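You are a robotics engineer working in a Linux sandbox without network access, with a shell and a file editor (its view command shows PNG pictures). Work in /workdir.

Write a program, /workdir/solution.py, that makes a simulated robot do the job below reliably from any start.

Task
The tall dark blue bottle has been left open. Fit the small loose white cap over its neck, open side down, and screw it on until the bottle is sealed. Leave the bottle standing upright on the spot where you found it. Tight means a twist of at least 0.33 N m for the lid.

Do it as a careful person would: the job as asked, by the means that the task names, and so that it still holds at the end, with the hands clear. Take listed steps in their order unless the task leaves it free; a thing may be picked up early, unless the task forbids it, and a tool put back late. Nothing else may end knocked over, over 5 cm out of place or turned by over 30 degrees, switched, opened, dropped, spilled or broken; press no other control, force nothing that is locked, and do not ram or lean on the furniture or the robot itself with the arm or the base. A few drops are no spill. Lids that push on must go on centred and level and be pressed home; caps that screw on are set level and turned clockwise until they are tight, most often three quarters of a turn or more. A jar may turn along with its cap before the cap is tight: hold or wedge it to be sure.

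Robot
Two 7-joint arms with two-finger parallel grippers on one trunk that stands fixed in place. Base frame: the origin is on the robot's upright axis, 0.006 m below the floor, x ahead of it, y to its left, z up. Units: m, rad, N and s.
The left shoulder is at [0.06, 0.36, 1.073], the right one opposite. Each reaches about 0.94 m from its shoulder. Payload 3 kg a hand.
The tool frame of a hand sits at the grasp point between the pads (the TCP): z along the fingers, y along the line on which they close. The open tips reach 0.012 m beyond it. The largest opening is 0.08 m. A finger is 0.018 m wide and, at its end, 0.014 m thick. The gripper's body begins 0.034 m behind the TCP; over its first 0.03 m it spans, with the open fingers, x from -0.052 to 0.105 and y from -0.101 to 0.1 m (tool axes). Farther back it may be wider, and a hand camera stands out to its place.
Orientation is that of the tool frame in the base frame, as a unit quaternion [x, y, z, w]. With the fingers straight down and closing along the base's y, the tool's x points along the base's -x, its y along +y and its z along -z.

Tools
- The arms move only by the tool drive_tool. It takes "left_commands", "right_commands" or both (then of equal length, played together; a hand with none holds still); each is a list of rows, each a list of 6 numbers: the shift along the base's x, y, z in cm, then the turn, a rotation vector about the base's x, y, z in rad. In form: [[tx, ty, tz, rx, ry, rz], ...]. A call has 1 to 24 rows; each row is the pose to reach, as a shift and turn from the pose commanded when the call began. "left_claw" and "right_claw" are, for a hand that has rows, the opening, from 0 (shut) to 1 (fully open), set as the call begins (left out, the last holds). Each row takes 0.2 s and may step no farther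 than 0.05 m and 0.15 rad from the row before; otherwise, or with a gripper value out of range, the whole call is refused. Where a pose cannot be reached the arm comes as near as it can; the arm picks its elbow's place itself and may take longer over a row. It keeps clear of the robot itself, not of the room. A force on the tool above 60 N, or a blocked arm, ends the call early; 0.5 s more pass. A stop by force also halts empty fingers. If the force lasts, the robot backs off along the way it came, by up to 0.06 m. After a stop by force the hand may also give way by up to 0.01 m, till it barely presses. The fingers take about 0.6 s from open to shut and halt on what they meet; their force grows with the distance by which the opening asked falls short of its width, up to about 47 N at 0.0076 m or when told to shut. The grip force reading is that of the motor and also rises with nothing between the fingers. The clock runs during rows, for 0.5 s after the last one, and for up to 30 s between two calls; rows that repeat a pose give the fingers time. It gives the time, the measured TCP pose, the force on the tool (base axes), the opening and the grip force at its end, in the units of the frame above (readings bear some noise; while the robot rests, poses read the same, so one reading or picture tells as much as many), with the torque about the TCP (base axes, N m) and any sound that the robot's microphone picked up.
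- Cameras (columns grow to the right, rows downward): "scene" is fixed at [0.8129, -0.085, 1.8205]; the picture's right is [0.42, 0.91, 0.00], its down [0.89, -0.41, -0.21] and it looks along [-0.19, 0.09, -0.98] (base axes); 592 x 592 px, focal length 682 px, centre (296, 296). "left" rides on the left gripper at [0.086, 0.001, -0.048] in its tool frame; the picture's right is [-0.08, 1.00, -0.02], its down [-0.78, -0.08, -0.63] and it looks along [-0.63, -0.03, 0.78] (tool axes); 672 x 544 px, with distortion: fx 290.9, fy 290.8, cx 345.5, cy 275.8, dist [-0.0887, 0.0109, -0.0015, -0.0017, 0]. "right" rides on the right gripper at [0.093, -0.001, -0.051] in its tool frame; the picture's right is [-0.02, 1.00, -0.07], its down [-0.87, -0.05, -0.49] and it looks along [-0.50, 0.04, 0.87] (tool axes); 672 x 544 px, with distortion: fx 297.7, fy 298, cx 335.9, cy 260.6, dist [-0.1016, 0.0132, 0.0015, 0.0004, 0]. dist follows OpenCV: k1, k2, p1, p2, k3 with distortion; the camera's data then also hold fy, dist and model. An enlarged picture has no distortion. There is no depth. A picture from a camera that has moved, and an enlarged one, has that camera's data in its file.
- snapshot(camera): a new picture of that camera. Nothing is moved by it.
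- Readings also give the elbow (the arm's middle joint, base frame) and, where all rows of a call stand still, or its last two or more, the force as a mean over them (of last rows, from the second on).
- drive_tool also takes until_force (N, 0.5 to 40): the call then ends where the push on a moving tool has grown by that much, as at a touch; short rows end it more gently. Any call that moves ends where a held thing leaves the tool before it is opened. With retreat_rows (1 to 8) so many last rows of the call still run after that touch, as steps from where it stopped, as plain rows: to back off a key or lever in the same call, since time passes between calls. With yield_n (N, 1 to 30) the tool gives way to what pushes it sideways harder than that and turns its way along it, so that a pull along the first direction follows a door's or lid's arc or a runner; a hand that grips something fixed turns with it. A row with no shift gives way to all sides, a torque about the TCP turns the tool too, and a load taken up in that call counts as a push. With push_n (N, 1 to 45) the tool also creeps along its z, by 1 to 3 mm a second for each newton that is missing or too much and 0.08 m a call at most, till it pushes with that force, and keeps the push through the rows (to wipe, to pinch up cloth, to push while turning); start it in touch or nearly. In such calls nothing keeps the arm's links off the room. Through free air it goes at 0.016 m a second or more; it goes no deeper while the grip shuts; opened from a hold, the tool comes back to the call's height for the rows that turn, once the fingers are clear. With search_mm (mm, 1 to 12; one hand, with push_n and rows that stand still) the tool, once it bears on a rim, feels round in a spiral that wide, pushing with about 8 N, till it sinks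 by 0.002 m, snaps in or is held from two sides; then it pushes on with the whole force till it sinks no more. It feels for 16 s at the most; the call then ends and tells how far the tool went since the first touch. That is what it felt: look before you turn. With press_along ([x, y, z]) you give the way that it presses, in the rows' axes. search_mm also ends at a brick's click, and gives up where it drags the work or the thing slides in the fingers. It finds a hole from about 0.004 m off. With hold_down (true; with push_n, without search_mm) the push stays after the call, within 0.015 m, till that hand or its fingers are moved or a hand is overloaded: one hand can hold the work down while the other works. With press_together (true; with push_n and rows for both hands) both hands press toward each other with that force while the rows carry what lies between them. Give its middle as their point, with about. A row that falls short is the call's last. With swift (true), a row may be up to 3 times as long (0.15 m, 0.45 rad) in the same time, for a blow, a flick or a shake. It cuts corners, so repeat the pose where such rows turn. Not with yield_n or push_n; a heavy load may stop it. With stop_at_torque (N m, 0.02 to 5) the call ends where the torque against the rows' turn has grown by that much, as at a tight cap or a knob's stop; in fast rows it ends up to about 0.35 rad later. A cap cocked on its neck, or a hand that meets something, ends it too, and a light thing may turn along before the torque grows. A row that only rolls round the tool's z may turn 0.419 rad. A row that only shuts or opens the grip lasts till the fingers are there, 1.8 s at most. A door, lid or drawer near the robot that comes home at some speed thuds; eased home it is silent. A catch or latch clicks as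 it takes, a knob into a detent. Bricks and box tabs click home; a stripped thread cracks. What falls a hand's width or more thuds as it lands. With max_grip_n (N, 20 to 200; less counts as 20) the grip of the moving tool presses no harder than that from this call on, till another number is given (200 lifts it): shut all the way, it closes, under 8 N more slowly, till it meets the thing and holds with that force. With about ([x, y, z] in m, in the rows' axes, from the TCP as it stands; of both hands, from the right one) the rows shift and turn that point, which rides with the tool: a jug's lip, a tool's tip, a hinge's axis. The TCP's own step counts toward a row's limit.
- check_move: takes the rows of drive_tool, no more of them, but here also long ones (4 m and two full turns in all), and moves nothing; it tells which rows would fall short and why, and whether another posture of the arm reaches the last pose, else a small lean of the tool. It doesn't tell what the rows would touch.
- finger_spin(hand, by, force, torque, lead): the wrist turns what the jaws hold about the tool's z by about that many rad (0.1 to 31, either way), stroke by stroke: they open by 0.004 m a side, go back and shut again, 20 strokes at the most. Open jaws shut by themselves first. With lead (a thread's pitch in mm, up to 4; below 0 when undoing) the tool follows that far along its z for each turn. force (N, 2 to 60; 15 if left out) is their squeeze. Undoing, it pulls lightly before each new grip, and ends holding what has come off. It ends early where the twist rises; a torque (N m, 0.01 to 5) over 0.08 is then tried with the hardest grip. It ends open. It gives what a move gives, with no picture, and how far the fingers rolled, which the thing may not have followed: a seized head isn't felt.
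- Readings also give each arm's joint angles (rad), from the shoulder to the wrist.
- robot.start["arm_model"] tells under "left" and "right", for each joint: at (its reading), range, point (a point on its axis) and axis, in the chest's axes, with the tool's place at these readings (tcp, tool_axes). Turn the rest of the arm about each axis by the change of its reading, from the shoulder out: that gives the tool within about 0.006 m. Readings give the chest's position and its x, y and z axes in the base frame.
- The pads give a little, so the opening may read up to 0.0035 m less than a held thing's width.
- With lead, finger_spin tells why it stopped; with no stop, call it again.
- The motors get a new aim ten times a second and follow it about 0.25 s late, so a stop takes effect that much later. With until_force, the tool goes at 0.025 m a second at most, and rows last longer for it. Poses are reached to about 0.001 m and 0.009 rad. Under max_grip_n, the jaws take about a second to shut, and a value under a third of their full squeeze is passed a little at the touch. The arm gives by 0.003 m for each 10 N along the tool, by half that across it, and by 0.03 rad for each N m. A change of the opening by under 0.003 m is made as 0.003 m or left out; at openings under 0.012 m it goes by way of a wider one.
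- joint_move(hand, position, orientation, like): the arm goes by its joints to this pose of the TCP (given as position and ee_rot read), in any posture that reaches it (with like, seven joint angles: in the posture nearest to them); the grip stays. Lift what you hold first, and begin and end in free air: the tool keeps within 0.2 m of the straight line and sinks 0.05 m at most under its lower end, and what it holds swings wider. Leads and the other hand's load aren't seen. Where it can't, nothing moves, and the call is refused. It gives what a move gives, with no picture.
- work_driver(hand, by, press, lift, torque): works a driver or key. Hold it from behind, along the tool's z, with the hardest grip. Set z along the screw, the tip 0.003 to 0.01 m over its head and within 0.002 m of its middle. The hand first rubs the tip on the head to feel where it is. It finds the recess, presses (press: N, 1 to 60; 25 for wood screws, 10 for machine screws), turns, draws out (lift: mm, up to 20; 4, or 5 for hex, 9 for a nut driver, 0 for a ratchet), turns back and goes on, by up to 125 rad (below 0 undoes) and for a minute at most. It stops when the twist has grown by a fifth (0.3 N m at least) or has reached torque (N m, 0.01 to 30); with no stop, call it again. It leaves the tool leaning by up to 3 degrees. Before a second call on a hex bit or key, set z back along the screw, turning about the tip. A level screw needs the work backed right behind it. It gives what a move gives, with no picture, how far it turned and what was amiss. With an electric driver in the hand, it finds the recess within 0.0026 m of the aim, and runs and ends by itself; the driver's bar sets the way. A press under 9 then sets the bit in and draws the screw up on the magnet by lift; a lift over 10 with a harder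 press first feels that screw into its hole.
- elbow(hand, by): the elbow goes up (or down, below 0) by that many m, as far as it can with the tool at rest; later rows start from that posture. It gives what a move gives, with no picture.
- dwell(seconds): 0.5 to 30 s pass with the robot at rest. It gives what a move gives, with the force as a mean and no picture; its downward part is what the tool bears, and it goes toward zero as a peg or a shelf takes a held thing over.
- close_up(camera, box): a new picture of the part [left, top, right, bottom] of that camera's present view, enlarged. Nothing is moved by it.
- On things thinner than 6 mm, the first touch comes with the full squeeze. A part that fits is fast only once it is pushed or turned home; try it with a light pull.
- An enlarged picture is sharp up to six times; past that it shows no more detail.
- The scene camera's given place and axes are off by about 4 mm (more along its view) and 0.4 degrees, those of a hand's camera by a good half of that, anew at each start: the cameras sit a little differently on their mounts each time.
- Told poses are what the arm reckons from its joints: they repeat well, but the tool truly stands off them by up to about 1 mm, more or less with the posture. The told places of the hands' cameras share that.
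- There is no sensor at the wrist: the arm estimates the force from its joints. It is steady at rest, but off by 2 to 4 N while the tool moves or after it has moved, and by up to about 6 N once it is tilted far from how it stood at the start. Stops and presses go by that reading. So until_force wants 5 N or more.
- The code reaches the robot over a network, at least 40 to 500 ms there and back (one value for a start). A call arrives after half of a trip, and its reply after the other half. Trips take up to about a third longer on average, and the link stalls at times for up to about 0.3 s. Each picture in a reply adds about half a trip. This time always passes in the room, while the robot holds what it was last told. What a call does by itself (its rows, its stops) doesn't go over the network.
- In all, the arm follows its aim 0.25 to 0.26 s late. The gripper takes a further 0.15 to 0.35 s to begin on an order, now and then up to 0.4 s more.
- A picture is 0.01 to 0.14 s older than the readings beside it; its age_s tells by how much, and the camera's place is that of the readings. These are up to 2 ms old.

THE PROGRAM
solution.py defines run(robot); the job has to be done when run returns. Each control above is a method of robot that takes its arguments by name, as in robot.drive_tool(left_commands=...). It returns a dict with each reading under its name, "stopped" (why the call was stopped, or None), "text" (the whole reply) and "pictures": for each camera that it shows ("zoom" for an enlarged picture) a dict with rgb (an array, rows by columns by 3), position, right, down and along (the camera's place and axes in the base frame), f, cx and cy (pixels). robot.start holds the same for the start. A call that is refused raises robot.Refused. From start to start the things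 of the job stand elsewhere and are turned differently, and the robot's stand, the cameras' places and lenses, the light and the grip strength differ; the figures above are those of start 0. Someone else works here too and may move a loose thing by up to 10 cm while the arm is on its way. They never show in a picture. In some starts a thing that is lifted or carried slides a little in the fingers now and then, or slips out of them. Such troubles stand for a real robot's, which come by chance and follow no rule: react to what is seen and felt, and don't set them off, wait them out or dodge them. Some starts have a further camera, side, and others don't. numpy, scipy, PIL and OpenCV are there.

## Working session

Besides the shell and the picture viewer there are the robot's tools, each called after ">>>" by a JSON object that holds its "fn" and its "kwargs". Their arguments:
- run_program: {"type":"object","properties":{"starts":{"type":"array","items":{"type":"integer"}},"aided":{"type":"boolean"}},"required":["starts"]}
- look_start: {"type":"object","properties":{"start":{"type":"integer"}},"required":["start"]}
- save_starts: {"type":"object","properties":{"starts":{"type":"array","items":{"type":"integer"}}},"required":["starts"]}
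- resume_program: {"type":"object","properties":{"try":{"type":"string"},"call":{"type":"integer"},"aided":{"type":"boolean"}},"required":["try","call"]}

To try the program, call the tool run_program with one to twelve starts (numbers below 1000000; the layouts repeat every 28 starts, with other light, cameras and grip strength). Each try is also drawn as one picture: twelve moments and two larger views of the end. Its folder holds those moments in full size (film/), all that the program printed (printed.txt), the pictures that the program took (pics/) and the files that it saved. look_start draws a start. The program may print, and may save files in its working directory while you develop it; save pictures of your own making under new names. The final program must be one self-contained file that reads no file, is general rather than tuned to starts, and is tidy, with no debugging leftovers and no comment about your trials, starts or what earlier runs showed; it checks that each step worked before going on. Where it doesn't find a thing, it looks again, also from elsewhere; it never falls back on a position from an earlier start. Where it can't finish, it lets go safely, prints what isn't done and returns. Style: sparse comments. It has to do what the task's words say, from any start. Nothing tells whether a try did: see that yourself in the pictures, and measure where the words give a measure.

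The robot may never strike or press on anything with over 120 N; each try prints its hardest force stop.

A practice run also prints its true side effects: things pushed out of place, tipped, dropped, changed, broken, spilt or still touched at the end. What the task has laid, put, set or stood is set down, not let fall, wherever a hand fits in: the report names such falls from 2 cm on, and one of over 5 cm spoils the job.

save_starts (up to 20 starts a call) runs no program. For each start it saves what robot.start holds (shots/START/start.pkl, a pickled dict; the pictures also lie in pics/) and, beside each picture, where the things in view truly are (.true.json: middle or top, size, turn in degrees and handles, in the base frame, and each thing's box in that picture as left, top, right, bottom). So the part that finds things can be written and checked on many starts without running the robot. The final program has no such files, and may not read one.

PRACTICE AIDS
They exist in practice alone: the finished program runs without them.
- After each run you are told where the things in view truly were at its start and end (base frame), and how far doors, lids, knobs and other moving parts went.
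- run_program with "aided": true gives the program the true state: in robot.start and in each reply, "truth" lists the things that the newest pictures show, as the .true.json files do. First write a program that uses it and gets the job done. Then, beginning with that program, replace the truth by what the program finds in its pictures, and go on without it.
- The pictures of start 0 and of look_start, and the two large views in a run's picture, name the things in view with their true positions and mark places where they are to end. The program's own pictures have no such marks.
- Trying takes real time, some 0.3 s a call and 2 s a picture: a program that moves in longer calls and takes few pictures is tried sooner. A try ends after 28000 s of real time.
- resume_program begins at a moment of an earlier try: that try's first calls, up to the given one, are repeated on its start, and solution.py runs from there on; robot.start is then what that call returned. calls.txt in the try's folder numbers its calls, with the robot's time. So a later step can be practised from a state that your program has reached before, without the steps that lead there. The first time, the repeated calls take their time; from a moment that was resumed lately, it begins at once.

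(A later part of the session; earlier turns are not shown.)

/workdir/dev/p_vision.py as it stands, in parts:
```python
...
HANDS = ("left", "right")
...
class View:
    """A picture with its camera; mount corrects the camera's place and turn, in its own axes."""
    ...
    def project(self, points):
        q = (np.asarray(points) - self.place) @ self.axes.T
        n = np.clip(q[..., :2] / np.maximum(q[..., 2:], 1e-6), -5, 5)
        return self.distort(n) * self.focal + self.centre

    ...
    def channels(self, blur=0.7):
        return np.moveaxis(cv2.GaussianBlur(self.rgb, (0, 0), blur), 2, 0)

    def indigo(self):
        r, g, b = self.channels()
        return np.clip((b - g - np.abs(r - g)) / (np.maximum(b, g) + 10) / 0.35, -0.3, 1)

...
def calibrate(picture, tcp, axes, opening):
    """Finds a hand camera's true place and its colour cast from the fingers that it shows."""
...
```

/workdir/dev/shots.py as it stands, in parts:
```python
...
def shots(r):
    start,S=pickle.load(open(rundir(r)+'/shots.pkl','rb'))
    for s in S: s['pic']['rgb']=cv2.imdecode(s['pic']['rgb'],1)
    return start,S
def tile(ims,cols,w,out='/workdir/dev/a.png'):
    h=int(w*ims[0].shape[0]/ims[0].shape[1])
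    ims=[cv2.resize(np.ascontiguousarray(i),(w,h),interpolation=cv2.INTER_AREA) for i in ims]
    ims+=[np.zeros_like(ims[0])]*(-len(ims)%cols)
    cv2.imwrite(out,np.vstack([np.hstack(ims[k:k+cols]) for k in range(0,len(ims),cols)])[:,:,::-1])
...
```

```bash
cd /workdir && cat dev/p_job.py dev/p_debug.py dev/shots.py dev/cam.py
```

```text
POSTURE_DOWN = [0.2, -0.2, 0.1, 2.0, 0.0, 1.35, 0.3]
POSTURE_LEVEL = [-0.9, 0.8, 1.2, 2.2, 2.4, 0.7, -0.4]
WIDE, AROUND_CAP = 0.08, 0.056
LIGHT_GRIP, CARRY_GRIP = 20, 45
TIGHT, TIGHTEN_TO = 0.33, 0.65  # the twist is read to about 0.15 N m


class Job:
    def __init__(self, robot):
        self.rig = Rig(robot)
        self.bench = Bench()
        self.bench_z = None
        self.foot = self.cap = None
        self.home = None
        self.bottle_turn = 0.0
        self.cap_size = 1.0
        self.on_neck = self.sealed = False
        self.holds = dict.fromkeys(HANDS)

    def is_level(self, hand):
        return self.rig.axes(hand)[2, 2] > -0.5

    def go(self, hand, place, axes=None, **options):
        stopped = self.rig.move(hand, place, axes, **options)
        if stopped or np.linalg.norm(self.rig.place(hand) - place) > 0.008:
            raise Setback(f"the {hand} hand did not get there: {stopped or 'out of reach'}")

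    def rest(self, hand, level, toward=None):
        """Takes an empty hand up and back to where it overlooks the bench."""
        rig, shoulder = self.rig, SHOULDER[hand]
        yaw = bearing(self.foot - shoulder) if toward is None else toward
        poses = {False: (shoulder + 0.46 * heading(yaw) + 0.09 * UP, pointing_down(yaw)),
                 True: (shoulder + 0.56 * heading(yaw) + 0.08 * UP, pointing_level(yaw - 0.3 * SIDE[hand]))}
        self.go(hand, *poses[self.is_level(hand)])
        if level != self.is_level(hand):
            place, axes = poses[level]
            rig.call("joint_move", hand=hand, position=place.tolist(),
                     orientation=Rotation.from_matrix(axes).as_quat().tolist(),
                     like=POSTURE_LEVEL if level else POSTURE_DOWN)

    def overhead(self, hand, place, axes):
        """The point over place that clears the bottle, drawn in as far as the arm needs."""
        point = np.r_[place[:2], self.bench_z + CLEAR_HEIGHT]
        while spare_reach(hand, point, axes[:, 2]) < 0.012:
            point -= 0.003 * heading(bearing(point - SHOULDER[hand]))
        return point

    # Looking

    def recognise(self, views):
        """Finds the bottle, the cap and the bench in views from afar."""
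        z = BENCH_GUESS if self.bench_z is None else self.bench_z
        foot, score = spot_bottle(views.values(), z)
        if score < 0.6:
            return False
        blobs = [(middle, weight, name) for name, view in views.items() for middle, weight in spot_caps(view, z)]
        groups = [[b for b in blobs if apart(b[0], middle) < 0.03] for middle, _, _ in blobs]
        group = max(groups, key=lambda g: sum(b[1] for b in g), default=[])
        if sum(b[1] for b in group) < 1.2:
            return False
        names = [b[2] for b in group]
        names = HANDS if set(HANDS) <= set(names) else names
        z_spread = 0.012 if self.bench_z is None else 0.002
        cap, shares = fit_white([views[n] for n in names], cap_shape, np.r_[np.mean([b[0] for b in group], 0), 0, 0, 1],
                                [0.01, 0.01, z_spread, 1e-4, 1e-4, 0.05], (0.012, 0.006, 0.003))
        print("cap", cap, shares, names)  #DBG
        if self.bench_z is None:
            self.bench_z = cap[2] - CAP_H / 2
        bottle, shares = fit_bottle(views.values(), np.r_[foot[:2], self.bench_z], 0.001)
        print("bottle", foot, score, bottle, shares)  #DBG
        self.foot, self.cap = np.r_[bottle[:2], self.bench_z], cap[:3]
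        self.bench.add([views[hand] for hand in HANDS], self.bench_z)
        return True

    def survey(self):
        rig = self.rig
        if rig.now is rig.robot.start:
            if self.recognise({name: rig.view(name, picture) for name, picture in rig.now["pictures"].items()}):
                return
        for swing in (None, 0.0, 0.35, -0.35):
            if swing is not None:
                for hand in HANDS:
                    self.rest(hand, self.is_level(hand), bearing(rig.place(hand) - SHOULDER[hand]) + swing)
            if self.recognise({name: rig.look(name) for name in rig.robot.start["pictures"]}):
                return
        raise Setback("the bottle and the cap were not both seen")

    def sight_bottle(self, hand, allowed):
        """Refines the bottle's place from this hand's camera."""
        view = self.rig.look(hand)
        bottle, (share,) = fit_bottle([view], self.foot, 0.001)
        print("sight bottle", bottle, share)  #DBG
        if share < 0.4 or apart(bottle[:3], self.foot) > allowed:
            raise Setback("the bottle is not where it was seen")
        self.foot = np.r_[bottle[:2], self.bench_z]

    def sight_cap(self, hand, earlier=()):
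        """Refines the place of the cap on the bench; returns the views that agree on it."""
        view = self.rig.look(hand)
        spread = [0.008, 0.008, 0.002, 1e-4, 1e-4, 0.01]
        cap, (share,) = fit_white([view], cap_shape, np.r_[self.cap, 0, 0, self.cap_size], spread, (0.01, 0.004, 0.002))
        print("sight cap", cap, share)  #DBG
        if share < 0.55:
            raise Setback("the cap is not where it was seen")
        views = [*earlier, view] if apart(cap[:3], self.cap) < 0.002 else [view]
        if len(views) > 1:
            cap, _ = fit_white(views, cap_shape, np.r_[cap[:5], 1], spread, (0.002, 0.001))
            self.cap_size = cap[5]
            print("  joint", cap, _)  #DBG
        self.cap = cap[:3]
        return views

    def sight_held_cap(self, hand, view):
        """The cap's middle and its axis, in the base frame."""
        fingers = self.rig.axes(hand)[:, 2]
        guess = np.r_[self.rig.place(hand) + CAP_DEPTH * fingers, np.cross(fingers, UP)[:2], self.cap_size]
        cap, (share,) = fit_white([view], cap_shape, guess, [0.004] * 3 + [0.1, 0.1, 1e-4], (0.007, 0.003, 0.001))
        print("held cap", (cap[:3] - self.rig.place(hand)) @ self.rig.axes(hand) * 1000, np.degrees(cap[3:5]), share)  #DBG
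        if share < 0.5:
            raise Setback("the cap does not sit well in the fingers")
        return cap[:3], turn([cap[3], cap[4], 0]) @ UP

    def sight_mouth(self, view, guess, reach):
        mouth, (share,) = fit_white([view], collar_shape, np.r_[guess, 0, 0, 1],
                                    [reach, reach, 0.003, 1e-4, 1e-4, 0.004], (reach, reach / 2, 0.002, 0.001))
        print("mouth", mouth, share)  #DBG
        if share < 0.6:
            raise Setback("the bottle's neck is not where it should be")
        return mouth[:3]

    # The bottle

    def bottle_pose(self, foot, yaw, back=0.0, up=0.0):
        return foot - (HOLD_DEPTH + back) * heading(yaw) + (HOLD_HEIGHT + up) * UP, pointing_level(yaw)

    def clasp_bottle(self, hand, force):
        self.holds[hand] = "bottle"
        if abs(self.rig.grip(hand, 0, force) - 2 * BOTTLE_R) > 0.006:
            raise Setback("the fingers missed the bottle")

    def take_bottle(self, hand):
        self.rest(hand, level=True)
        yaw = hold_yaw(hand, self.foot)
        self.sight_bottle(hand, 0.03)
        for back, up, allowed in ((0.12, 0.17, 0.025), (0.10, 0.0, 0.015), (0.056, 0.0, 0.008)):
            self.go(hand, *self.bottle_pose(self.foot, yaw, back, up))
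            self.sight_bottle(hand, allowed)
        self.go(hand, *self.bottle_pose(self.foot, yaw, 0.04), speed=0.04)
        if self.home is None:
            self.home = self.foot
        self.holds[hand] = "bottle"
        self.go(hand, *self.bottle_pose(self.foot, yaw), speed=0.03)
        self.clasp_bottle(hand, CARRY_GRIP)

    def carry_bottle(self, hand, spot, yaw):
        """Carries the open bottle upright, just over the bench, and stands it on the spot."""
        rig = self.rig
        self.bottle_turn += yaw - bearing(rig.axes(hand)[:, 2])
        self.go(hand, rig.place(hand) + 0.008 * UP, speed=0.02)
        self.go(hand, *self.bottle_pose(spot, yaw, up=0.007), speed=0.045, spin=0.2)
        rig.move(hand, self.bottle_pose(spot, yaw, up=-0.001)[0], speed=0.006, until_force=6)
        self.foot = spot

    def leave_bottle(self, hand):
        rig = self.rig
        height = rig.place(hand)[2] - self.bench_z - HOLD_HEIGHT
        if height > 0.002 and rig.opening(hand) > BOTTLE_R:
            rig.move(hand, rig.place(hand) - height * UP, speed=0.006, until_force=6)
        rig.grip(hand, WIDE)
        self.holds[hand] = None
        ahead = heading(bearing(rig.axes(hand)[:, 2]))
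        rig.move(hand, rig.place(hand) - 0.08 * ahead, speed=0.04)
        rig.move(hand, rig.place(hand) - 0.02 * ahead + 0.22 * UP)
        self.rest(hand, level=True)

    # The cap

    def pinch_cap(self, hand, force=LIGHT_GRIP):
        if abs(self.rig.grip(hand, 0, force) - (2 * CAP_R - 0.0015)) > 0.004:
            raise Setback("the fingers missed the cap")

    def take_cap(self, hand, may_lean):
        rig = self.rig
        holder = OTHER[hand] if self.holds[OTHER[hand]] else None
        pick = choose_pick(hand, self.cap, obstacles(self.foot, holder), may_lean)
        if pick is None:
            raise Setback("there is no room to take the cap")
        axes = pointing_down(*pick)
        if self.is_level(hand):
            self.rest(hand, level=False)
        self.go(hand, self.overhead(hand, self.cap, axes), axes)
        self.sight_cap(hand)
        views = ()
        for height, speed, opening in ((0.11, 0.15, WIDE), (0.035, 0.1, WIDE), (0.0, 0.03, AROUND_CAP)):
            self.go(hand, self.cap - CAP_DEPTH * axes[:, 2] + height * UP, axes, speed=speed, claw=opening)
            views = self.sight_cap(hand, views)
        place = self.cap - CAP_DEPTH * axes[:, 2]
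        if np.linalg.norm(place - rig.place(hand)) > 0.0012:
            self.go(hand, place, axes, speed=0.01)
        self.pinch_cap(hand)
        self.holds[hand] = "cap"

    def rise(self, hand):
        rig = self.rig
        if rig.place(hand)[2] < self.bench_z + CLEAR_HEIGHT - 0.01:
            self.go(hand, rig.place(hand) + 0.025 * UP, speed=0.04)
            self.go(hand, self.overhead(hand, rig.place(hand), rig.axes(hand)), speed=0.1)

    def lay_cap(self, hand):
        rig = self.rig
        low = np.r_[rig.place(hand)[:2], self.bench_z + CAP_H / 2 + CAP_DEPTH - 0.004]
        rig.move(hand, low, speed=0.007, until_force=5)
        rig.grip(hand, WIDE)
        self.holds[hand] = None

    def shift_cap(self, hand, spot):
        rig = self.rig
        self.take_cap(hand, may_lean=True)
        self.go(hand, rig.place(hand) + 0.008 * UP, speed=0.03)
        self.go(hand, np.r_[spot[:2], rig.place(hand)[2]], speed=0.08)
        self.lay_cap(hand)

    def seat_cap(self, hand):
        """Lines the held cap up with the neck by sight and lowers it on."""
        rig, holder = self.rig, OTHER[hand]
        mouth = np.r_[(rig.place(holder) + HOLD_DEPTH * rig.axes(holder)[:, 2])[:2], self.bench_z + BOTTLE_H]
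        axes = pointing_down(bearing(mouth - SHOULDER[hand]))
        self.rise(hand)
        self.go(hand, mouth + 0.052 * UP, axes, speed=0.1)
        gap, reach, touching = 0.005, 0.008, False
        for attempt in range(14):
            view = rig.look(hand)
            cap, axis = self.sight_held_cap(hand, view)
            mouth = self.sight_mouth(view, mouth, reach)
            rim = cap - CAP_H / 2 * axis
            if touching:
                mouth = view.place + (mouth - view.place) * (rim - view.place)[2] / (mouth - view.place)[2]
            print("miss", (mouth - rim) * 1000, touching)  #DBG
            lean = np.cross(axis, UP)
            right = turn(lean if np.linalg.norm(lean) > 0.025 else np.zeros(3))
            axes = right @ axes
            target = mouth + right @ (rig.place(hand) - rim)
            if touching:
                self.go(hand, rig.place(hand) + 0.002 * UP, speed=0.01)
            if touching or apart(mouth, rim) > 0.0004 or attempt == 0 or np.linalg.norm(lean) > 0.025:
                self.go(hand, target + (0.002 if touching else gap) * UP, axes, speed=0.04)
                if not touching and attempt < 3:
                    reach = 0.003
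                    continue
            rig.move(hand, target - 0.014 * UP, speed=0.006, until_force=6)
            if rig.opening(hand) < CAP_R:
                raise Setback("the cap slipped out of the fingers")
            if attempt in (7, 11) and rig.place(hand)[2] > target[2] - 0.006:
                rig.drive(hand, np.zeros((3, 6)), push_n=8, search_mm=3)
            print("sunk", target[2] - rig.place(hand)[2])  #DBG
            if rig.place(hand)[2] < target[2] - 0.006:
                self.on_neck, self.holds[hand] = True, None
                self.cap = np.r_[mouth[:2], mouth[2] + CAP_H / 2 + rig.place(hand)[2] - target[2]]
                rig.look(hand)  #DBG
                return
            touching = True
        raise Setback("the cap does not go over the neck")

    def twists(self, hand):
        """The twist against clockwise turning as each of the two arms reads it."""
        now = self.rig.now
        return np.array([now[hand + "_wrist_torque"][2], -now[OTHER[hand] + "_wrist_torque"][2]])

    def screw_cap(self, hand):
        rig = self.rig
        ahead = bearing(self.cap - SHOULDER[hand])
        place = self.cap + CAP_DEPTH * UP
        turned = 0.0
        for stroke in range(9):
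            rig.grip(hand, AROUND_CAP)
            self.go(hand, place, pointing_down(ahead + 1.0), spin=0.7)
            idle = self.twists(hand)
            rig.look(hand)  #DBG
            self.pinch_cap(hand)
            for part in range(4):
                rig.drive(hand, np.outer([1, 2, 3, 4, 4], [0, 0, 0, 0, 0, -0.125]), push_n=5)
                turned += 0.5
                twist = self.twists(hand) - idle
                print("turned", turned, twist, rig.place(hand))  #DBG
                if twist[1] > 0.2:
                    break
            place[2] = rig.place(hand)[2]
            if twist[1] > 0.2:
                break
        rig.grip(hand, AROUND_CAP)
        self.go(hand, place, pointing_down(ahead + 0.3), spin=0.7)
        idle = self.twists(hand)
        rig.look(hand)  #DBG
        self.pinch_cap(hand, 200)
        for step in range(40):
            rig.drive(hand, np.outer([0.5, 1, 1, 1], [0, 0, 0, 0, 0, -0.015]))
            twist = self.twists(hand) - idle
            print("tighten", step, twist)  #DBG
            if twist.mean() >= TIGHTEN_TO and twist.min() >= 0.5:
                self.sealed = True
                break
        rig.grip(hand, AROUND_CAP)
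        rig.look(hand)  #DBG

    # The whole job

    def stand_back(self):
        """Sets down whatever is held and takes both hands clear."""
        rig = self.rig
        for hand in sorted(HANDS, key=self.is_level):
            if self.holds[hand] == "bottle":
                self.leave_bottle(hand)
                continue
            if self.holds[hand] == "cap" and rig.opening(hand) > 0.01:
                if rig.place(hand)[2] > self.bench_z + 0.2:
                    self.rise(hand)
                    self.go(hand, self.overhead(hand, self.cap, rig.axes(hand)))
                self.go(hand, np.r_[rig.place(hand)[:2], min(rig.place(hand)[2], self.bench_z + 0.035)])
                self.lay_cap(hand)
            self.holds[hand] = None
            if rig.opening(hand) < WIDE - 0.003:
                rig.grip(hand, WIDE)
            if not self.is_level(hand):
                self.rise(hand)
            self.rest(hand, self.is_level(hand))

    def close_bottle(self):
        """One round of work: makes room if that is needed, or else puts the cap on."""
        plan = plan_work(self.bench, self.foot, None if self.on_neck else self.cap)
        print(plan)  #DBG
        capper, mover, holder = plan.capper, plan.mover, OTHER[plan.capper]
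        if plan.side_spot is not None:
            self.take_bottle(mover)
            self.carry_bottle(mover, plan.side_spot, hold_yaw(mover, plan.side_spot))
        elif plan.cap_spot is not None:
            self.shift_cap(capper, plan.cap_spot)
        else:
            if apart(plan.work_spot, self.foot) > 0:
                self.take_bottle(mover)
                self.carry_bottle(mover, plan.work_spot, hold_yaw(mover, plan.work_spot))
                if mover != holder:
                    self.leave_bottle(mover)
            if not self.holds[holder]:
                self.take_bottle(holder)
            else:
                self.rig.grip(holder, WIDE)
            self.clasp_bottle(holder, 200)
            self.take_cap(capper, may_lean=False)
            self.seat_cap(capper)
            self.screw_cap(capper)
            self.rig.grip(capper, WIDE)
            self.rise(capper)
            self.rest(capper, level=False)

    def return_bottle(self):
        if apart(self.foot, self.home) > 0.005:
            holder = next((hand for hand in HANDS if self.holds[hand]), "left")
            mover = bottle_mover(self.home, holder)
            if not self.holds[mover]:
                self.stand_back()
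                self.take_bottle(mover)
            yaw = bearing(self.rig.axes(mover)[:, 2]) - self.bottle_turn
            usual = hold_yaw(mover, self.home)
            self.carry_bottle(mover, self.home, np.clip(yaw, usual - 0.15, usual + 0.15))

    def work(self):
        for _ in range(6):
            try:
                self.survey()
                if _ == 0:
                    self.stand_back()
                self.close_bottle()
                if self.sealed:
                    self.return_bottle()
                    self.stand_back()
                    for name in self.rig.robot.start["pictures"]:  #DBG
                        self.rig.look(name)  #DBG
                    return
            except Setback as setback:
                print("SETBACK", setback)
                for name in self.rig.robot.start["pictures"]:  #DBG
                    self.rig.look(name)  #DBG
            self.stand_back()


def run(robot):
    Job(robot).work()


_run = run
def run(robot):
    import pickle, traceback, time
    np.set_printoptions(precision=4, suppress=True, linewidth=200)
    class Spy:
        Refused = robot.Refused
        start = robot.start
        last = robot.start
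        shots = []
        n = 0
        def __getattr__(self, name):
            def f(**kw):
                Spy.n += 1
                hands = [h for h in HANDS if h + "_commands" in kw or kw.get("hand") == h]
                args = {k: (np.round(v, 3).tolist() if not isinstance(v, (str, bool)) else v) for k, v in kw.items() if not k.endswith("_commands") and k != 'hand'}
                try:
                    r = getattr(robot, name)(**kw)
                except robot.Refused as e:
                    print(f"  #{Spy.n} {name} REFUSED {e}"); raise
                if name == "snapshot":
                    p = dict(r["pictures"][kw["camera"]]); p["rgb"] = cv2.imencode(".png", p["rgb"])[1]
                    Spy.shots.append(dict(n=Spy.n, cam=kw["camera"], pic=p, now={k: v for k, v in Spy.last.items() if k != "pictures"}, truth=r.get("truth"), who=[x.name for x in traceback.extract_stack()[-6:-1]]))
                    tr = [(t["centre"], t["yaw"], t["tilt"]) for t in r.get("truth") or [] if t["name"] == "release agent bottle"]
                    print(f"  #{Spy.n} snap {kw['camera']} {tr or ''}")
                elif "time_s" in r:
                    Spy.last = r
                    extra = [l for l in r["text"].split("\n") if not l.startswith(("time_s", "left_", "right_", "chest", "left joints allow", "right joints allow"))]
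                    print(f"  #{Spy.n} t={r['time_s']} {name} {args or ''}", *[f"{h[0].upper()} {r[h+'_position']} F{r[h+'_ft_force']} T{r[h+'_wrist_torque']} o={r[h+'_opening']} g={r[h+'_finger_force']}" + (f" q={np.round(r[h+'_joint angles'],1).tolist()}").replace(", ", ",") for h in hands or HANDS], extra or "")
                else:
                    print(f"  #{Spy.n} {name}", r["text"])
                return r
            return f
    import io, contextlib
    log = io.StringIO()
    try:
        with contextlib.redirect_stdout(log):
            _run(Spy())
    finally:
        open("log.txt", "w").write(log.getvalue())
        for l in log.getvalue().split("\n"):
            if l.startswith(("SETBACK", "sunk", "Done", "Not done", "Setback", "NOTE")) or "REFUSED" in l or "sound" in l: print(l[:30] + " .. " + l[-130:] if len(l) > 170 else l)
        pickle.dump((robot.start, Spy.shots), open("shots.pkl", "wb"))
        print("cpu", round(time.process_time(), 1))
import pickle, glob, cv2, numpy as np, sys
def rundir(r):
    r=str(r).split('_')
    return sorted(glob.glob(f'/workdir/runs/{int(r[0]):03d}_start'+(r[1] if len(r)>1 else '*')))[0]
def shots(r):
    start,S=pickle.load(open(rundir(r)+'/shots.pkl','rb'))
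    for s in S: s['pic']['rgb']=cv2.imdecode(s['pic']['rgb'],1)
    return start,S
def tile(ims,cols,w,out='/workdir/dev/a.png'):
    h=int(w*ims[0].shape[0]/ims[0].shape[1])
    ims=[cv2.resize(np.ascontiguousarray(i),(w,h),interpolation=cv2.INTER_AREA) for i in ims]
    ims+=[np.zeros_like(ims[0])]*(-len(ims)%cols)
    cv2.imwrite(out,np.vstack([np.hstack(ims[k:k+cols]) for k in range(0,len(ims),cols)])[:,:,::-1])
if __name__=='__main__':
    _,S=shots(sys.argv[1]); ns=[int(a) for a in sys.argv[4:]]
    ims=[cv2.putText(s['pic']['rgb'].copy(),f"{s['n']} {s['cam']}",(5,28),0,1,(255,255,0),2) for s in S if not ns or s['n'] in ns]
    tile(ims,int(sys.argv[2]),int(sys.argv[3]))
import numpy as np, cv2, pickle, json, glob
from scipy.spatial.transform import Rotation as Rot
np.set_printoptions(precision=4, suppress=True, linewidth=160)
class View:
    def __init__(s,p):
        s.rgb=np.asarray(p['rgb']); s.pos=np.array(p['position'],float)
        U,_,Vt=np.linalg.svd(np.array([p['right'],p['down'],p['along']],float)); s.R=U@Vt
        s.f=np.array([p['f'],p.get('fy',p['f'])]); s.c=np.array([p['cx'],p['cy']])-0.5
        s.dist=np.array(p.get('dist',np.zeros(5)),float)
    def warp(s,n):
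        k1,k2,p1,p2,k3=s.dist; x,y=n[...,0],n[...,1]; r=x*x+y*y; g=1+r*(k1+r*(k2+r*k3))
        return np.stack([x*g+2*p1*x*y+p2*(r+2*x*x),y*g+p1*(r+2*y*y)+2*p2*x*y],-1)
    def project(s,P):
        q=(np.asarray(P)-s.pos)@s.R.T
        return s.warp(q[...,:2]/q[...,2:])*s.f+s.c
    def ray(s,uv):
        d=(np.asarray(uv,float)-s.c)/s.f; n=d.copy()
        for _ in range(30): n=n+d-s.warp(n)
        v=np.concatenate([n,np.ones_like(n[...,:1])],-1)@s.R
        return v/np.linalg.norm(v,axis=-1,keepdims=True)
    def plane(s,uv,z):
        v=s.ray(uv); return s.pos+v*((z-s.pos[2])/v[...,2:])
def load(i):
    s=pickle.load(open(f'/workdir/shots/{i}/start.pkl','rb'))
    for f in glob.glob(f'/workdir/shots/{i}/pics/*.true.json'):
        for t in json.load(open(f))['things']:
            if t['name']=='release agent bottle': return s,t
```

```bash
cd /workdir && head -c 5000 runs/010_start13/log.txt; python3 - <<'E'
import sys; sys.path.insert(0,'dev')
from shots import *
st,S=shots('10_13')
print([(s['n'],s['cam']) for s in S])
E
python3 dev/shots.py 10_13 3 600 $(python3 - <<'E'
import sys; sys.path.insert(0,'/workdir/dev')
from shots import *
st,S=shots('10_13')
print(*[s['n'] for s in S[:4]])
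E
)
```

```text
cap [ 0.4391 -0.5485  0.754   0.      0.      1.0266] [0.5  0.88] ('left', 'right')
bottle [ 0.668 -0.572  0.745] 2.4000000059604645 [ 0.6921 -0.5693  0.7489 -0.     -0.      0.9985] [0.56   0.3733 0.2533]
  #1 t=4.4 drive_tool  L [0.3188, -0.0208, 1.1628] F[-2.5, 2.1, 0.1] T[-0.13, -0.23, 0.05] o=0.0799 g=0.1 q=[1.0,-0.3,0.0,2.2,0.0,1.3,-0.0] 
  #2 t=6.9 drive_tool  R [0.4969, -0.5043, 1.1632] F[-0.3, 0.7, 0.7] T[0.01, -0.03, 0.25] o=0.0799 g=0.1 q=[-0.3,-0.3,0.0,2.2,-0.0,1.3,-0.0] 
Plan(cost=np.float64(0.146290229668262), capper='right', mover='right', work_spot=array([ 0.61  , -0.34  ,  0.7462]), cap_spot=None, side_spot=None)
  #3 t=8.7 drive_tool  R [0.4959, -0.505, 1.163] F[0.2, 0.8, 0.8] T[0.04, -0.03, 0.33] o=0.0799 g=0.0 q=[-0.3,-0.3,0.0,2.2,0.0,1.3,0.0] 
  #4 t=13.2 joint_move {'position': [0.592, -0.536, 1.153], 'orientation': [0.707, -0.007, 0.707, 0.007], 'like': [-0.9, 0.8, 1.2, 2.2, 2.4, 0.7, -0.4]} R [0.5916, -0.5364, 1.1528] F[0.8, 2.1, 2.7] T[0.33, 0.29, -0.42] o=0.0799 g=0.0 q=[-0.6,-0.3,0.2,2.5,2.6,0.8,0.5] 
  #5 snap right [([0.696, -0.569, 0.866], 168.0, 0)]
sight bottle [ 0.6974 -0.5691  0.7458  0.     -0.      0.9992] 0.29333333333333333
SETBACK the bottle is not where it was seen
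  #6 snap scene [([0.696, -0.569, 0.866], 168.0, 0)]
  #7 snap right [([0.696, -0.569, 0.866], 168.0, 0)]
  #8 snap left [([0.696, -0.569, 0.866], 168.0, 0)]
  #9 t=17.2 drive_tool  L [0.3188, -0.0208, 1.1629] F[-1.7, 2.9, -0.6] T[-0.17, -0.07, 0.06] o=0.0799 g=0.0 q=[1.0,-0.3,0.0,2.2,0.0,1.3,0.0] 
  #10 t=18.7 drive_tool  R [0.5912, -0.5354, 1.1529] F[0.8, 1.6, 2.1] T[0.27, 0.28, -0.51] o=0.0799 g=0.0 q=[-0.6,-0.3,0.2,2.5,2.6,0.8,0.5] 
  #11 snap scene [([0.696, -0.569, 0.866], 168.0, 0)]
  #12 snap right [([0.696, -0.569, 0.866], 168.0, 0)]
  #13 snap left [([0.696, -0.569, 0.866], 168.0, 0)]
  #14 t=22.3 drive_tool  L [0.3181, -0.0199, 1.1629] F[-1.9, 3.1, -0.7] T[-0.21, -0.09, -0.03] o=0.0799 g=0.0 q=[1.0,-0.3,0.0,2.2,0.0,1.3,-0.0] 
  #15 t=23.8 drive_tool  R [0.5917, -0.5366, 1.1529] F[0.4, 1.5, 2.2] T[0.4, 0.24, -0.28] o=0.0799 g=0.0 q=[-0.6,-0.3,0.2,2.5,2.6,0.8,0.5] 
  #16 snap scene [([0.696, -0.569, 0.866], 168.0, 0)]
  #17 snap right [([0.696, -0.569, 0.866], 168.0, 0)]
  #18 snap left [([0.696, -0.569, 0.866], 168.0, 0)]
  #19 t=28.5 drive_tool  L [0.4336, 0.0915, 1.1629] F[-1.7, 1.0, -0.9] T[-0.03, -0.24, 0.01] o=0.0799 g=0.0 q=[0.8,-0.3,-0.1,2.2,-0.0,1.3,0.0] 
  #20 t=31.2 drive_tool  R [0.6189, -0.3424, 1.1527] F[1.2, -0.5, 1.4] T[0.3, 0.26, -0.14] o=0.0799 g=0.1 q=[-0.4,-0.3,0.3,2.5,2.6,0.8,0.5] 
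  #21 snap scene [([0.696, -0.569, 0.866], 168.0, 0)]
  #22 snap right [([0.696, -0.569, 0.866], 168.0, 0)]
  #23 snap left [([0.696, -0.569, 0.866], 168.0, 0)]
cap [ 0.4364 -0.5521  0.7522  0.      0.      1.0073] [0.98 0.4 ] ['scene', 'left']
bottle [ 0.678  -0.592   0.7462] 1.0 [ 0.6981 -0.5875  0.7466  0.      0.      1.0009] [0.1733 0.0533 0.    ]
Plan(cost=np.float64(0.15363873686346685), capper='right', mover='right', work_spot=array([ 0.61  , -0.34  ,  0.7462]), cap_spot=None, side_spot=None)
  #24 t=36.9 drive_tool  R [0.5875, -0.5488, 1.1525] F[2.1, 1.4, 1.7] T[0.41, 0.03, -0.61] o=0.0799 g=0.1 q=[-0.6,-0.3,0.1,2.5,2.6,0.8,0.5] 
  #25 snap right [([0.696, -0.569, 0.866], 168.0, 0)]
sight bottle [ 0.699  -0.5672  0.7463  0.      0.      1.0002] 0.25333333333333335
SETBACK the bottle is not where it was seen
  #26 snap scene [([0.696, -0.569, 0.866], 168.0, 0)]
  #27 snap right [([0.696, -0.569, 0.866], 168.0, 0)]
  #28 snap left [([0.696, -0.569, 0.866], 168.0, 0)]
  #29 t=42.0 drive_tool  L [0.3167, -0.022, 1.1628] F[-1.1, 1.6, -0.9] T[-0.17, -0.12, 0.05] o=0.0799 g=0.1 q=[1.0,-0.3,0.0,2.2,0.0,1.3,0.0] 
  #30 t=43.5 drive_tool  R [0.5878, -0.5483, 1.1538] F[1.0, 0.1, 1.1] T[0.42, -0.04, -0.48] o=0.0799 g=0.1 q=[-0.6,-0.3,0.1,2.5,2.6,0.7,0.5] 
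  #31 snap scene [([0.696, -0.569, 0.866], 168.0, 0)]
  #32 snap right [([0.696, -0.569, 0.866], 168.0, 0)]
  #33 snap left [([0.696, -0.569, 0.866], 168.0, 0)]
  #34 t=47.2 drive_tool  L [0.3168, -0.0217, 1.1629] F[-1.1, 2.1, -0.7] T[-0.14, -0.13, 0.05] o=0.0799 g=0.1 q=[1.0,-0.3,0.0,2.2,0.0,1.3,-0.0] 
  #35 t=48.8 drive_tool  R [0.5873, -0.5479, 1.1524] F[1.6, 0.1, 1.5] T[0.28, 0.16, -0.47] o=0.0799 g=0.0 q=[-0.6,-0.3,0.1,2.5,2.6,0.8,0.5] 
  #36 snap scene [([0.696, -0.569, 0.866], 168.0, 0)]
  #37 snap right [([0.696, -0.569, 0.866], 168.0, 0)]
  #38 snap left [([0.696, -0.569, 0.866], 168.0, 0)]
  #39 t=53.3 drive_tool  L [0.4321, 0.0902, 1.1635] F[-2.0, 1.7, 0.4] T[-0.15, -0.2, 0.0] o=0.0799 g=0.0 q=[0.8,-0.3,-0.1,2.2,-0.0,1.3,0.0] 
  #40 t=56.0 drive_tool  R [0.6198, -0.355, 1.1526] F[1.6, -1.0, 1.8] T[0.09, -0.09, 0.1] o=0.0799 g=0.1 q=[-0.4,-0.3,0.3,2.5,2.6,0.8,0.5] 
  #41 snap scene [([0.696, -0.569, 0.866], 168.0, 0)]
  #42 snap right [([0.696, -0.569, 0.866], 168.0, 0)]
  #43 snap left [([0.696, -0.569, 0.866], 168.0, 0)]
cap [ 0.4364 -0.5521  0.752   0.      0.      1.0074] [0.9 0.4] ['scene', 'left']
bottle [ 0.6864 -0.5904  0.7462] 1.0 [ [(5, 'right'), (6, 'scene'), (7, 'right'), (8, 'left'), (11, 'scene'), (12, 'right'), (13, 'left'), (16, 'scene'), (17, 'right'), (18, 'left'), (21, 'scene'), (22, 'right'), (23, 'left'), (25, 'right'), (26, 'scene'), (27, 'right'), (28, 'left'), (31, 'scene'), (32, 'right'), (33, 'left'), (36, 'scene'), (37, 'right'), (38, 'left'), (41, 'scene'), (42, 'right'), (43, 'left'), (45, 'right'), (46, 'scene'), (47, 'right'), (48, 'left'), (51, 'scene'), (52, 'right'), (53, 'left'), (56, 'scene'), (57, 'right'), (58, 'left'), (61, 'scene'), (62, 'right'), (63, 'left'), (65, 'right'), (66, 'scene'), (67, 'right'), (68, 'left'), (71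, 'scene'), (72, 'right'), (73, 'left'), (76, 'scene'), (77, 'right'), (78, 'left'), (81, 'scene'), (82, 'right'), (83, 'left'), (85, 'right'), (86, 'scene'), (87, 'right'), (88, 'left'), (91, 'scene'), (92, 'right'), (93, 'left'), (96, 'scene'), (97, 'right'), (98, 'left'), (101, 'scene'), (102, 'right'), (103, 'left'), (105, 'right'), (106, 'scene'), (107, 'right'), (108, 'left')]
```

View /workdir/dev/a.png

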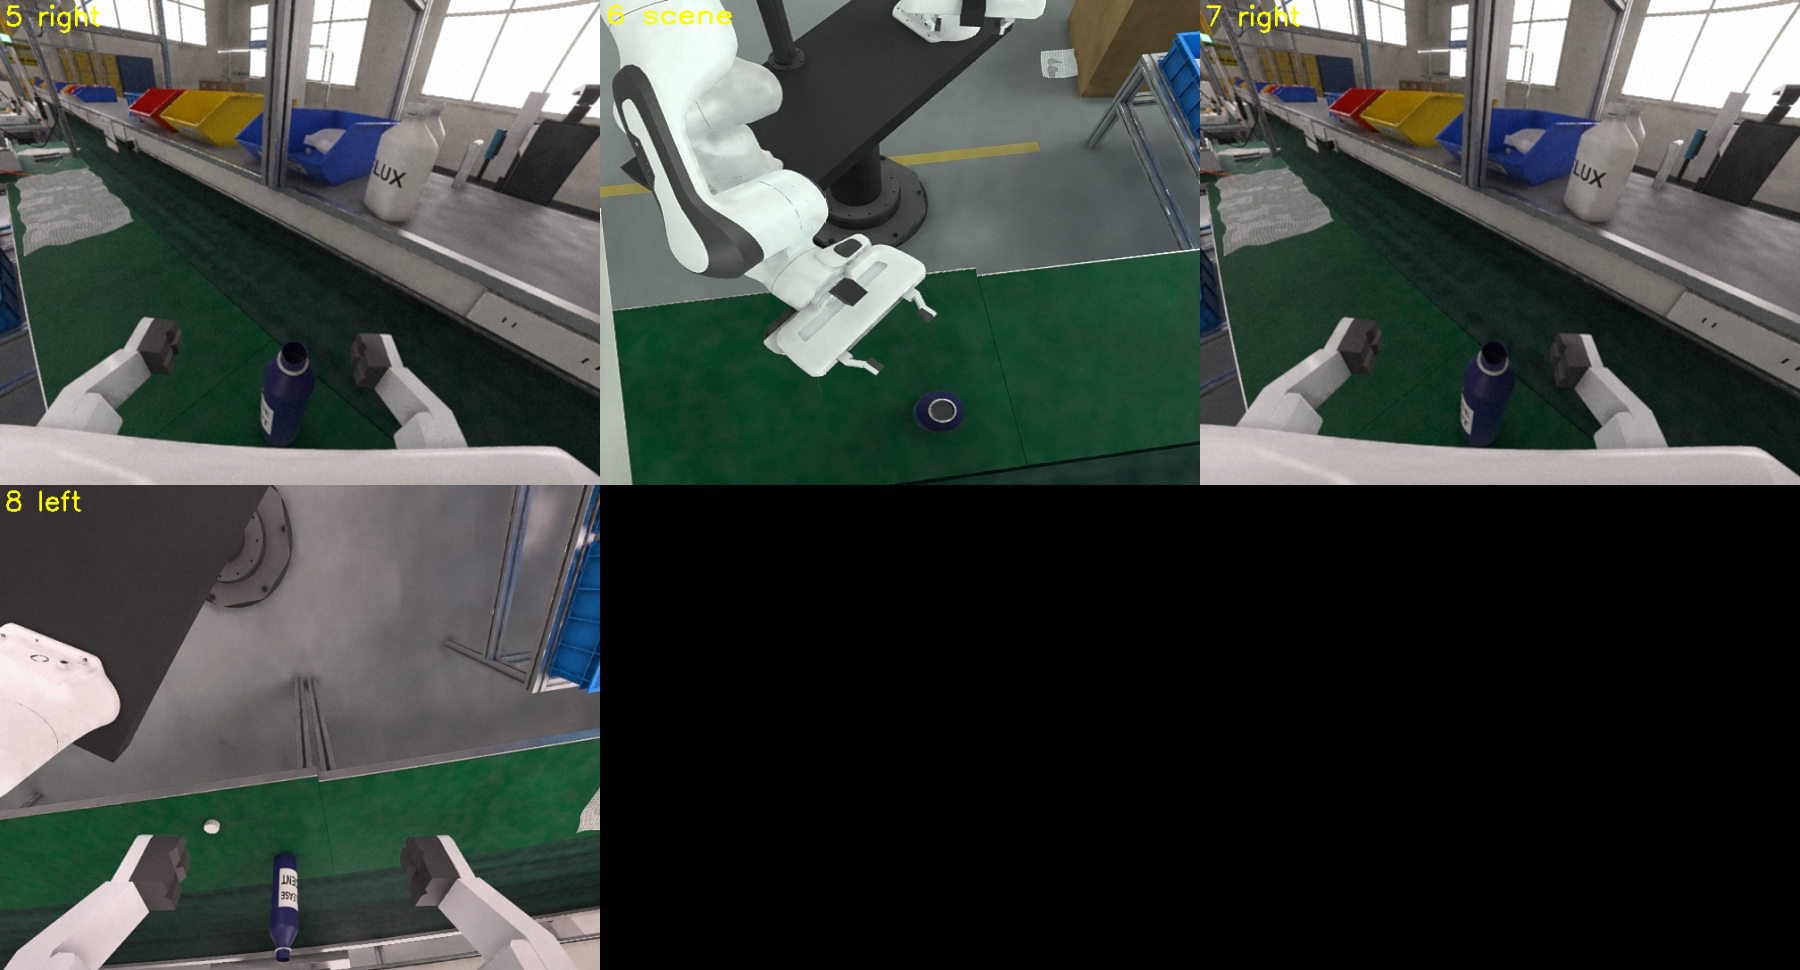

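```bash
cd /workdir && cat > dev/t7.py <<'E'
import sys; sys.path.insert(0,'/workdir/dev')
exec(open('/workdir/dev/p_vision.py').read())
from shots import *
np.set_printoptions(precision=4, suppress=True, linewidth=200)
def views_of(run):
    st,S=shots(run); L={}
    for h in HANDS:
        m,g,_=calibrate(st['pictures'][h],np.array(st[h+'_position']),Rotation.from_quat(st[h+'_ee_rot']).as_matrix(),st[h+'_opening']); L[h]=(m,g)
    for s in S: s['view']=View(s['pic'],*L.get(s['cam'],()))
    return st,{s['n']:s for s in S}
if __name__=='__main__':
    ims=[]
    for run in ('10_13','10_0'):
        st,S=views_of(run)
        ns=[n for n,s in S.items() if 'sight_bottle' in s['who']]
        for n in (ns[:1] if run=='10_13' else ns[1:4:2]):
            v=S[n]['view']; r,g,b=v.channels(1.0)
            c=(r+b-2*g)/(r+g+b+15)
            ims+= [np.clip(255*(v.rgb/255)**0.5,0,255).astype(np.uint8), np.dstack([np.clip((v.indigo()+.3)/1.3*255,0,255).astype(np.uint8)]*3), np.dstack([np.clip((c+.8)/1.3*255,0,255).astype(np.uint8)]*3)]
            t=[t for t in S[n]['truth'] if t['name']=='release agent bottle'][0]
            p=v.project(np.array(t['centre'])-[0,0,0.09]).round().astype(int); print(v.rgb[p[1]-3:p[1]+3,p[0]-3:p[0]+3].mean((0,1)),v.rgb[p[1]-3:p[1]+3,p[0]-3:p[0]+3].std((0,1)))
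    tile(ims,3,600)
E
python3 dev/t7.py
```

```text
[18.5753 23.814  44.2944] [2.0804 2.0697 2.0121]
[19.0554 24.3764 51.4405] [0.9899 1.1013 0.8929]
[16.9629 23.2386 46.9804] [0.9982 0.9291 1.0663]
```

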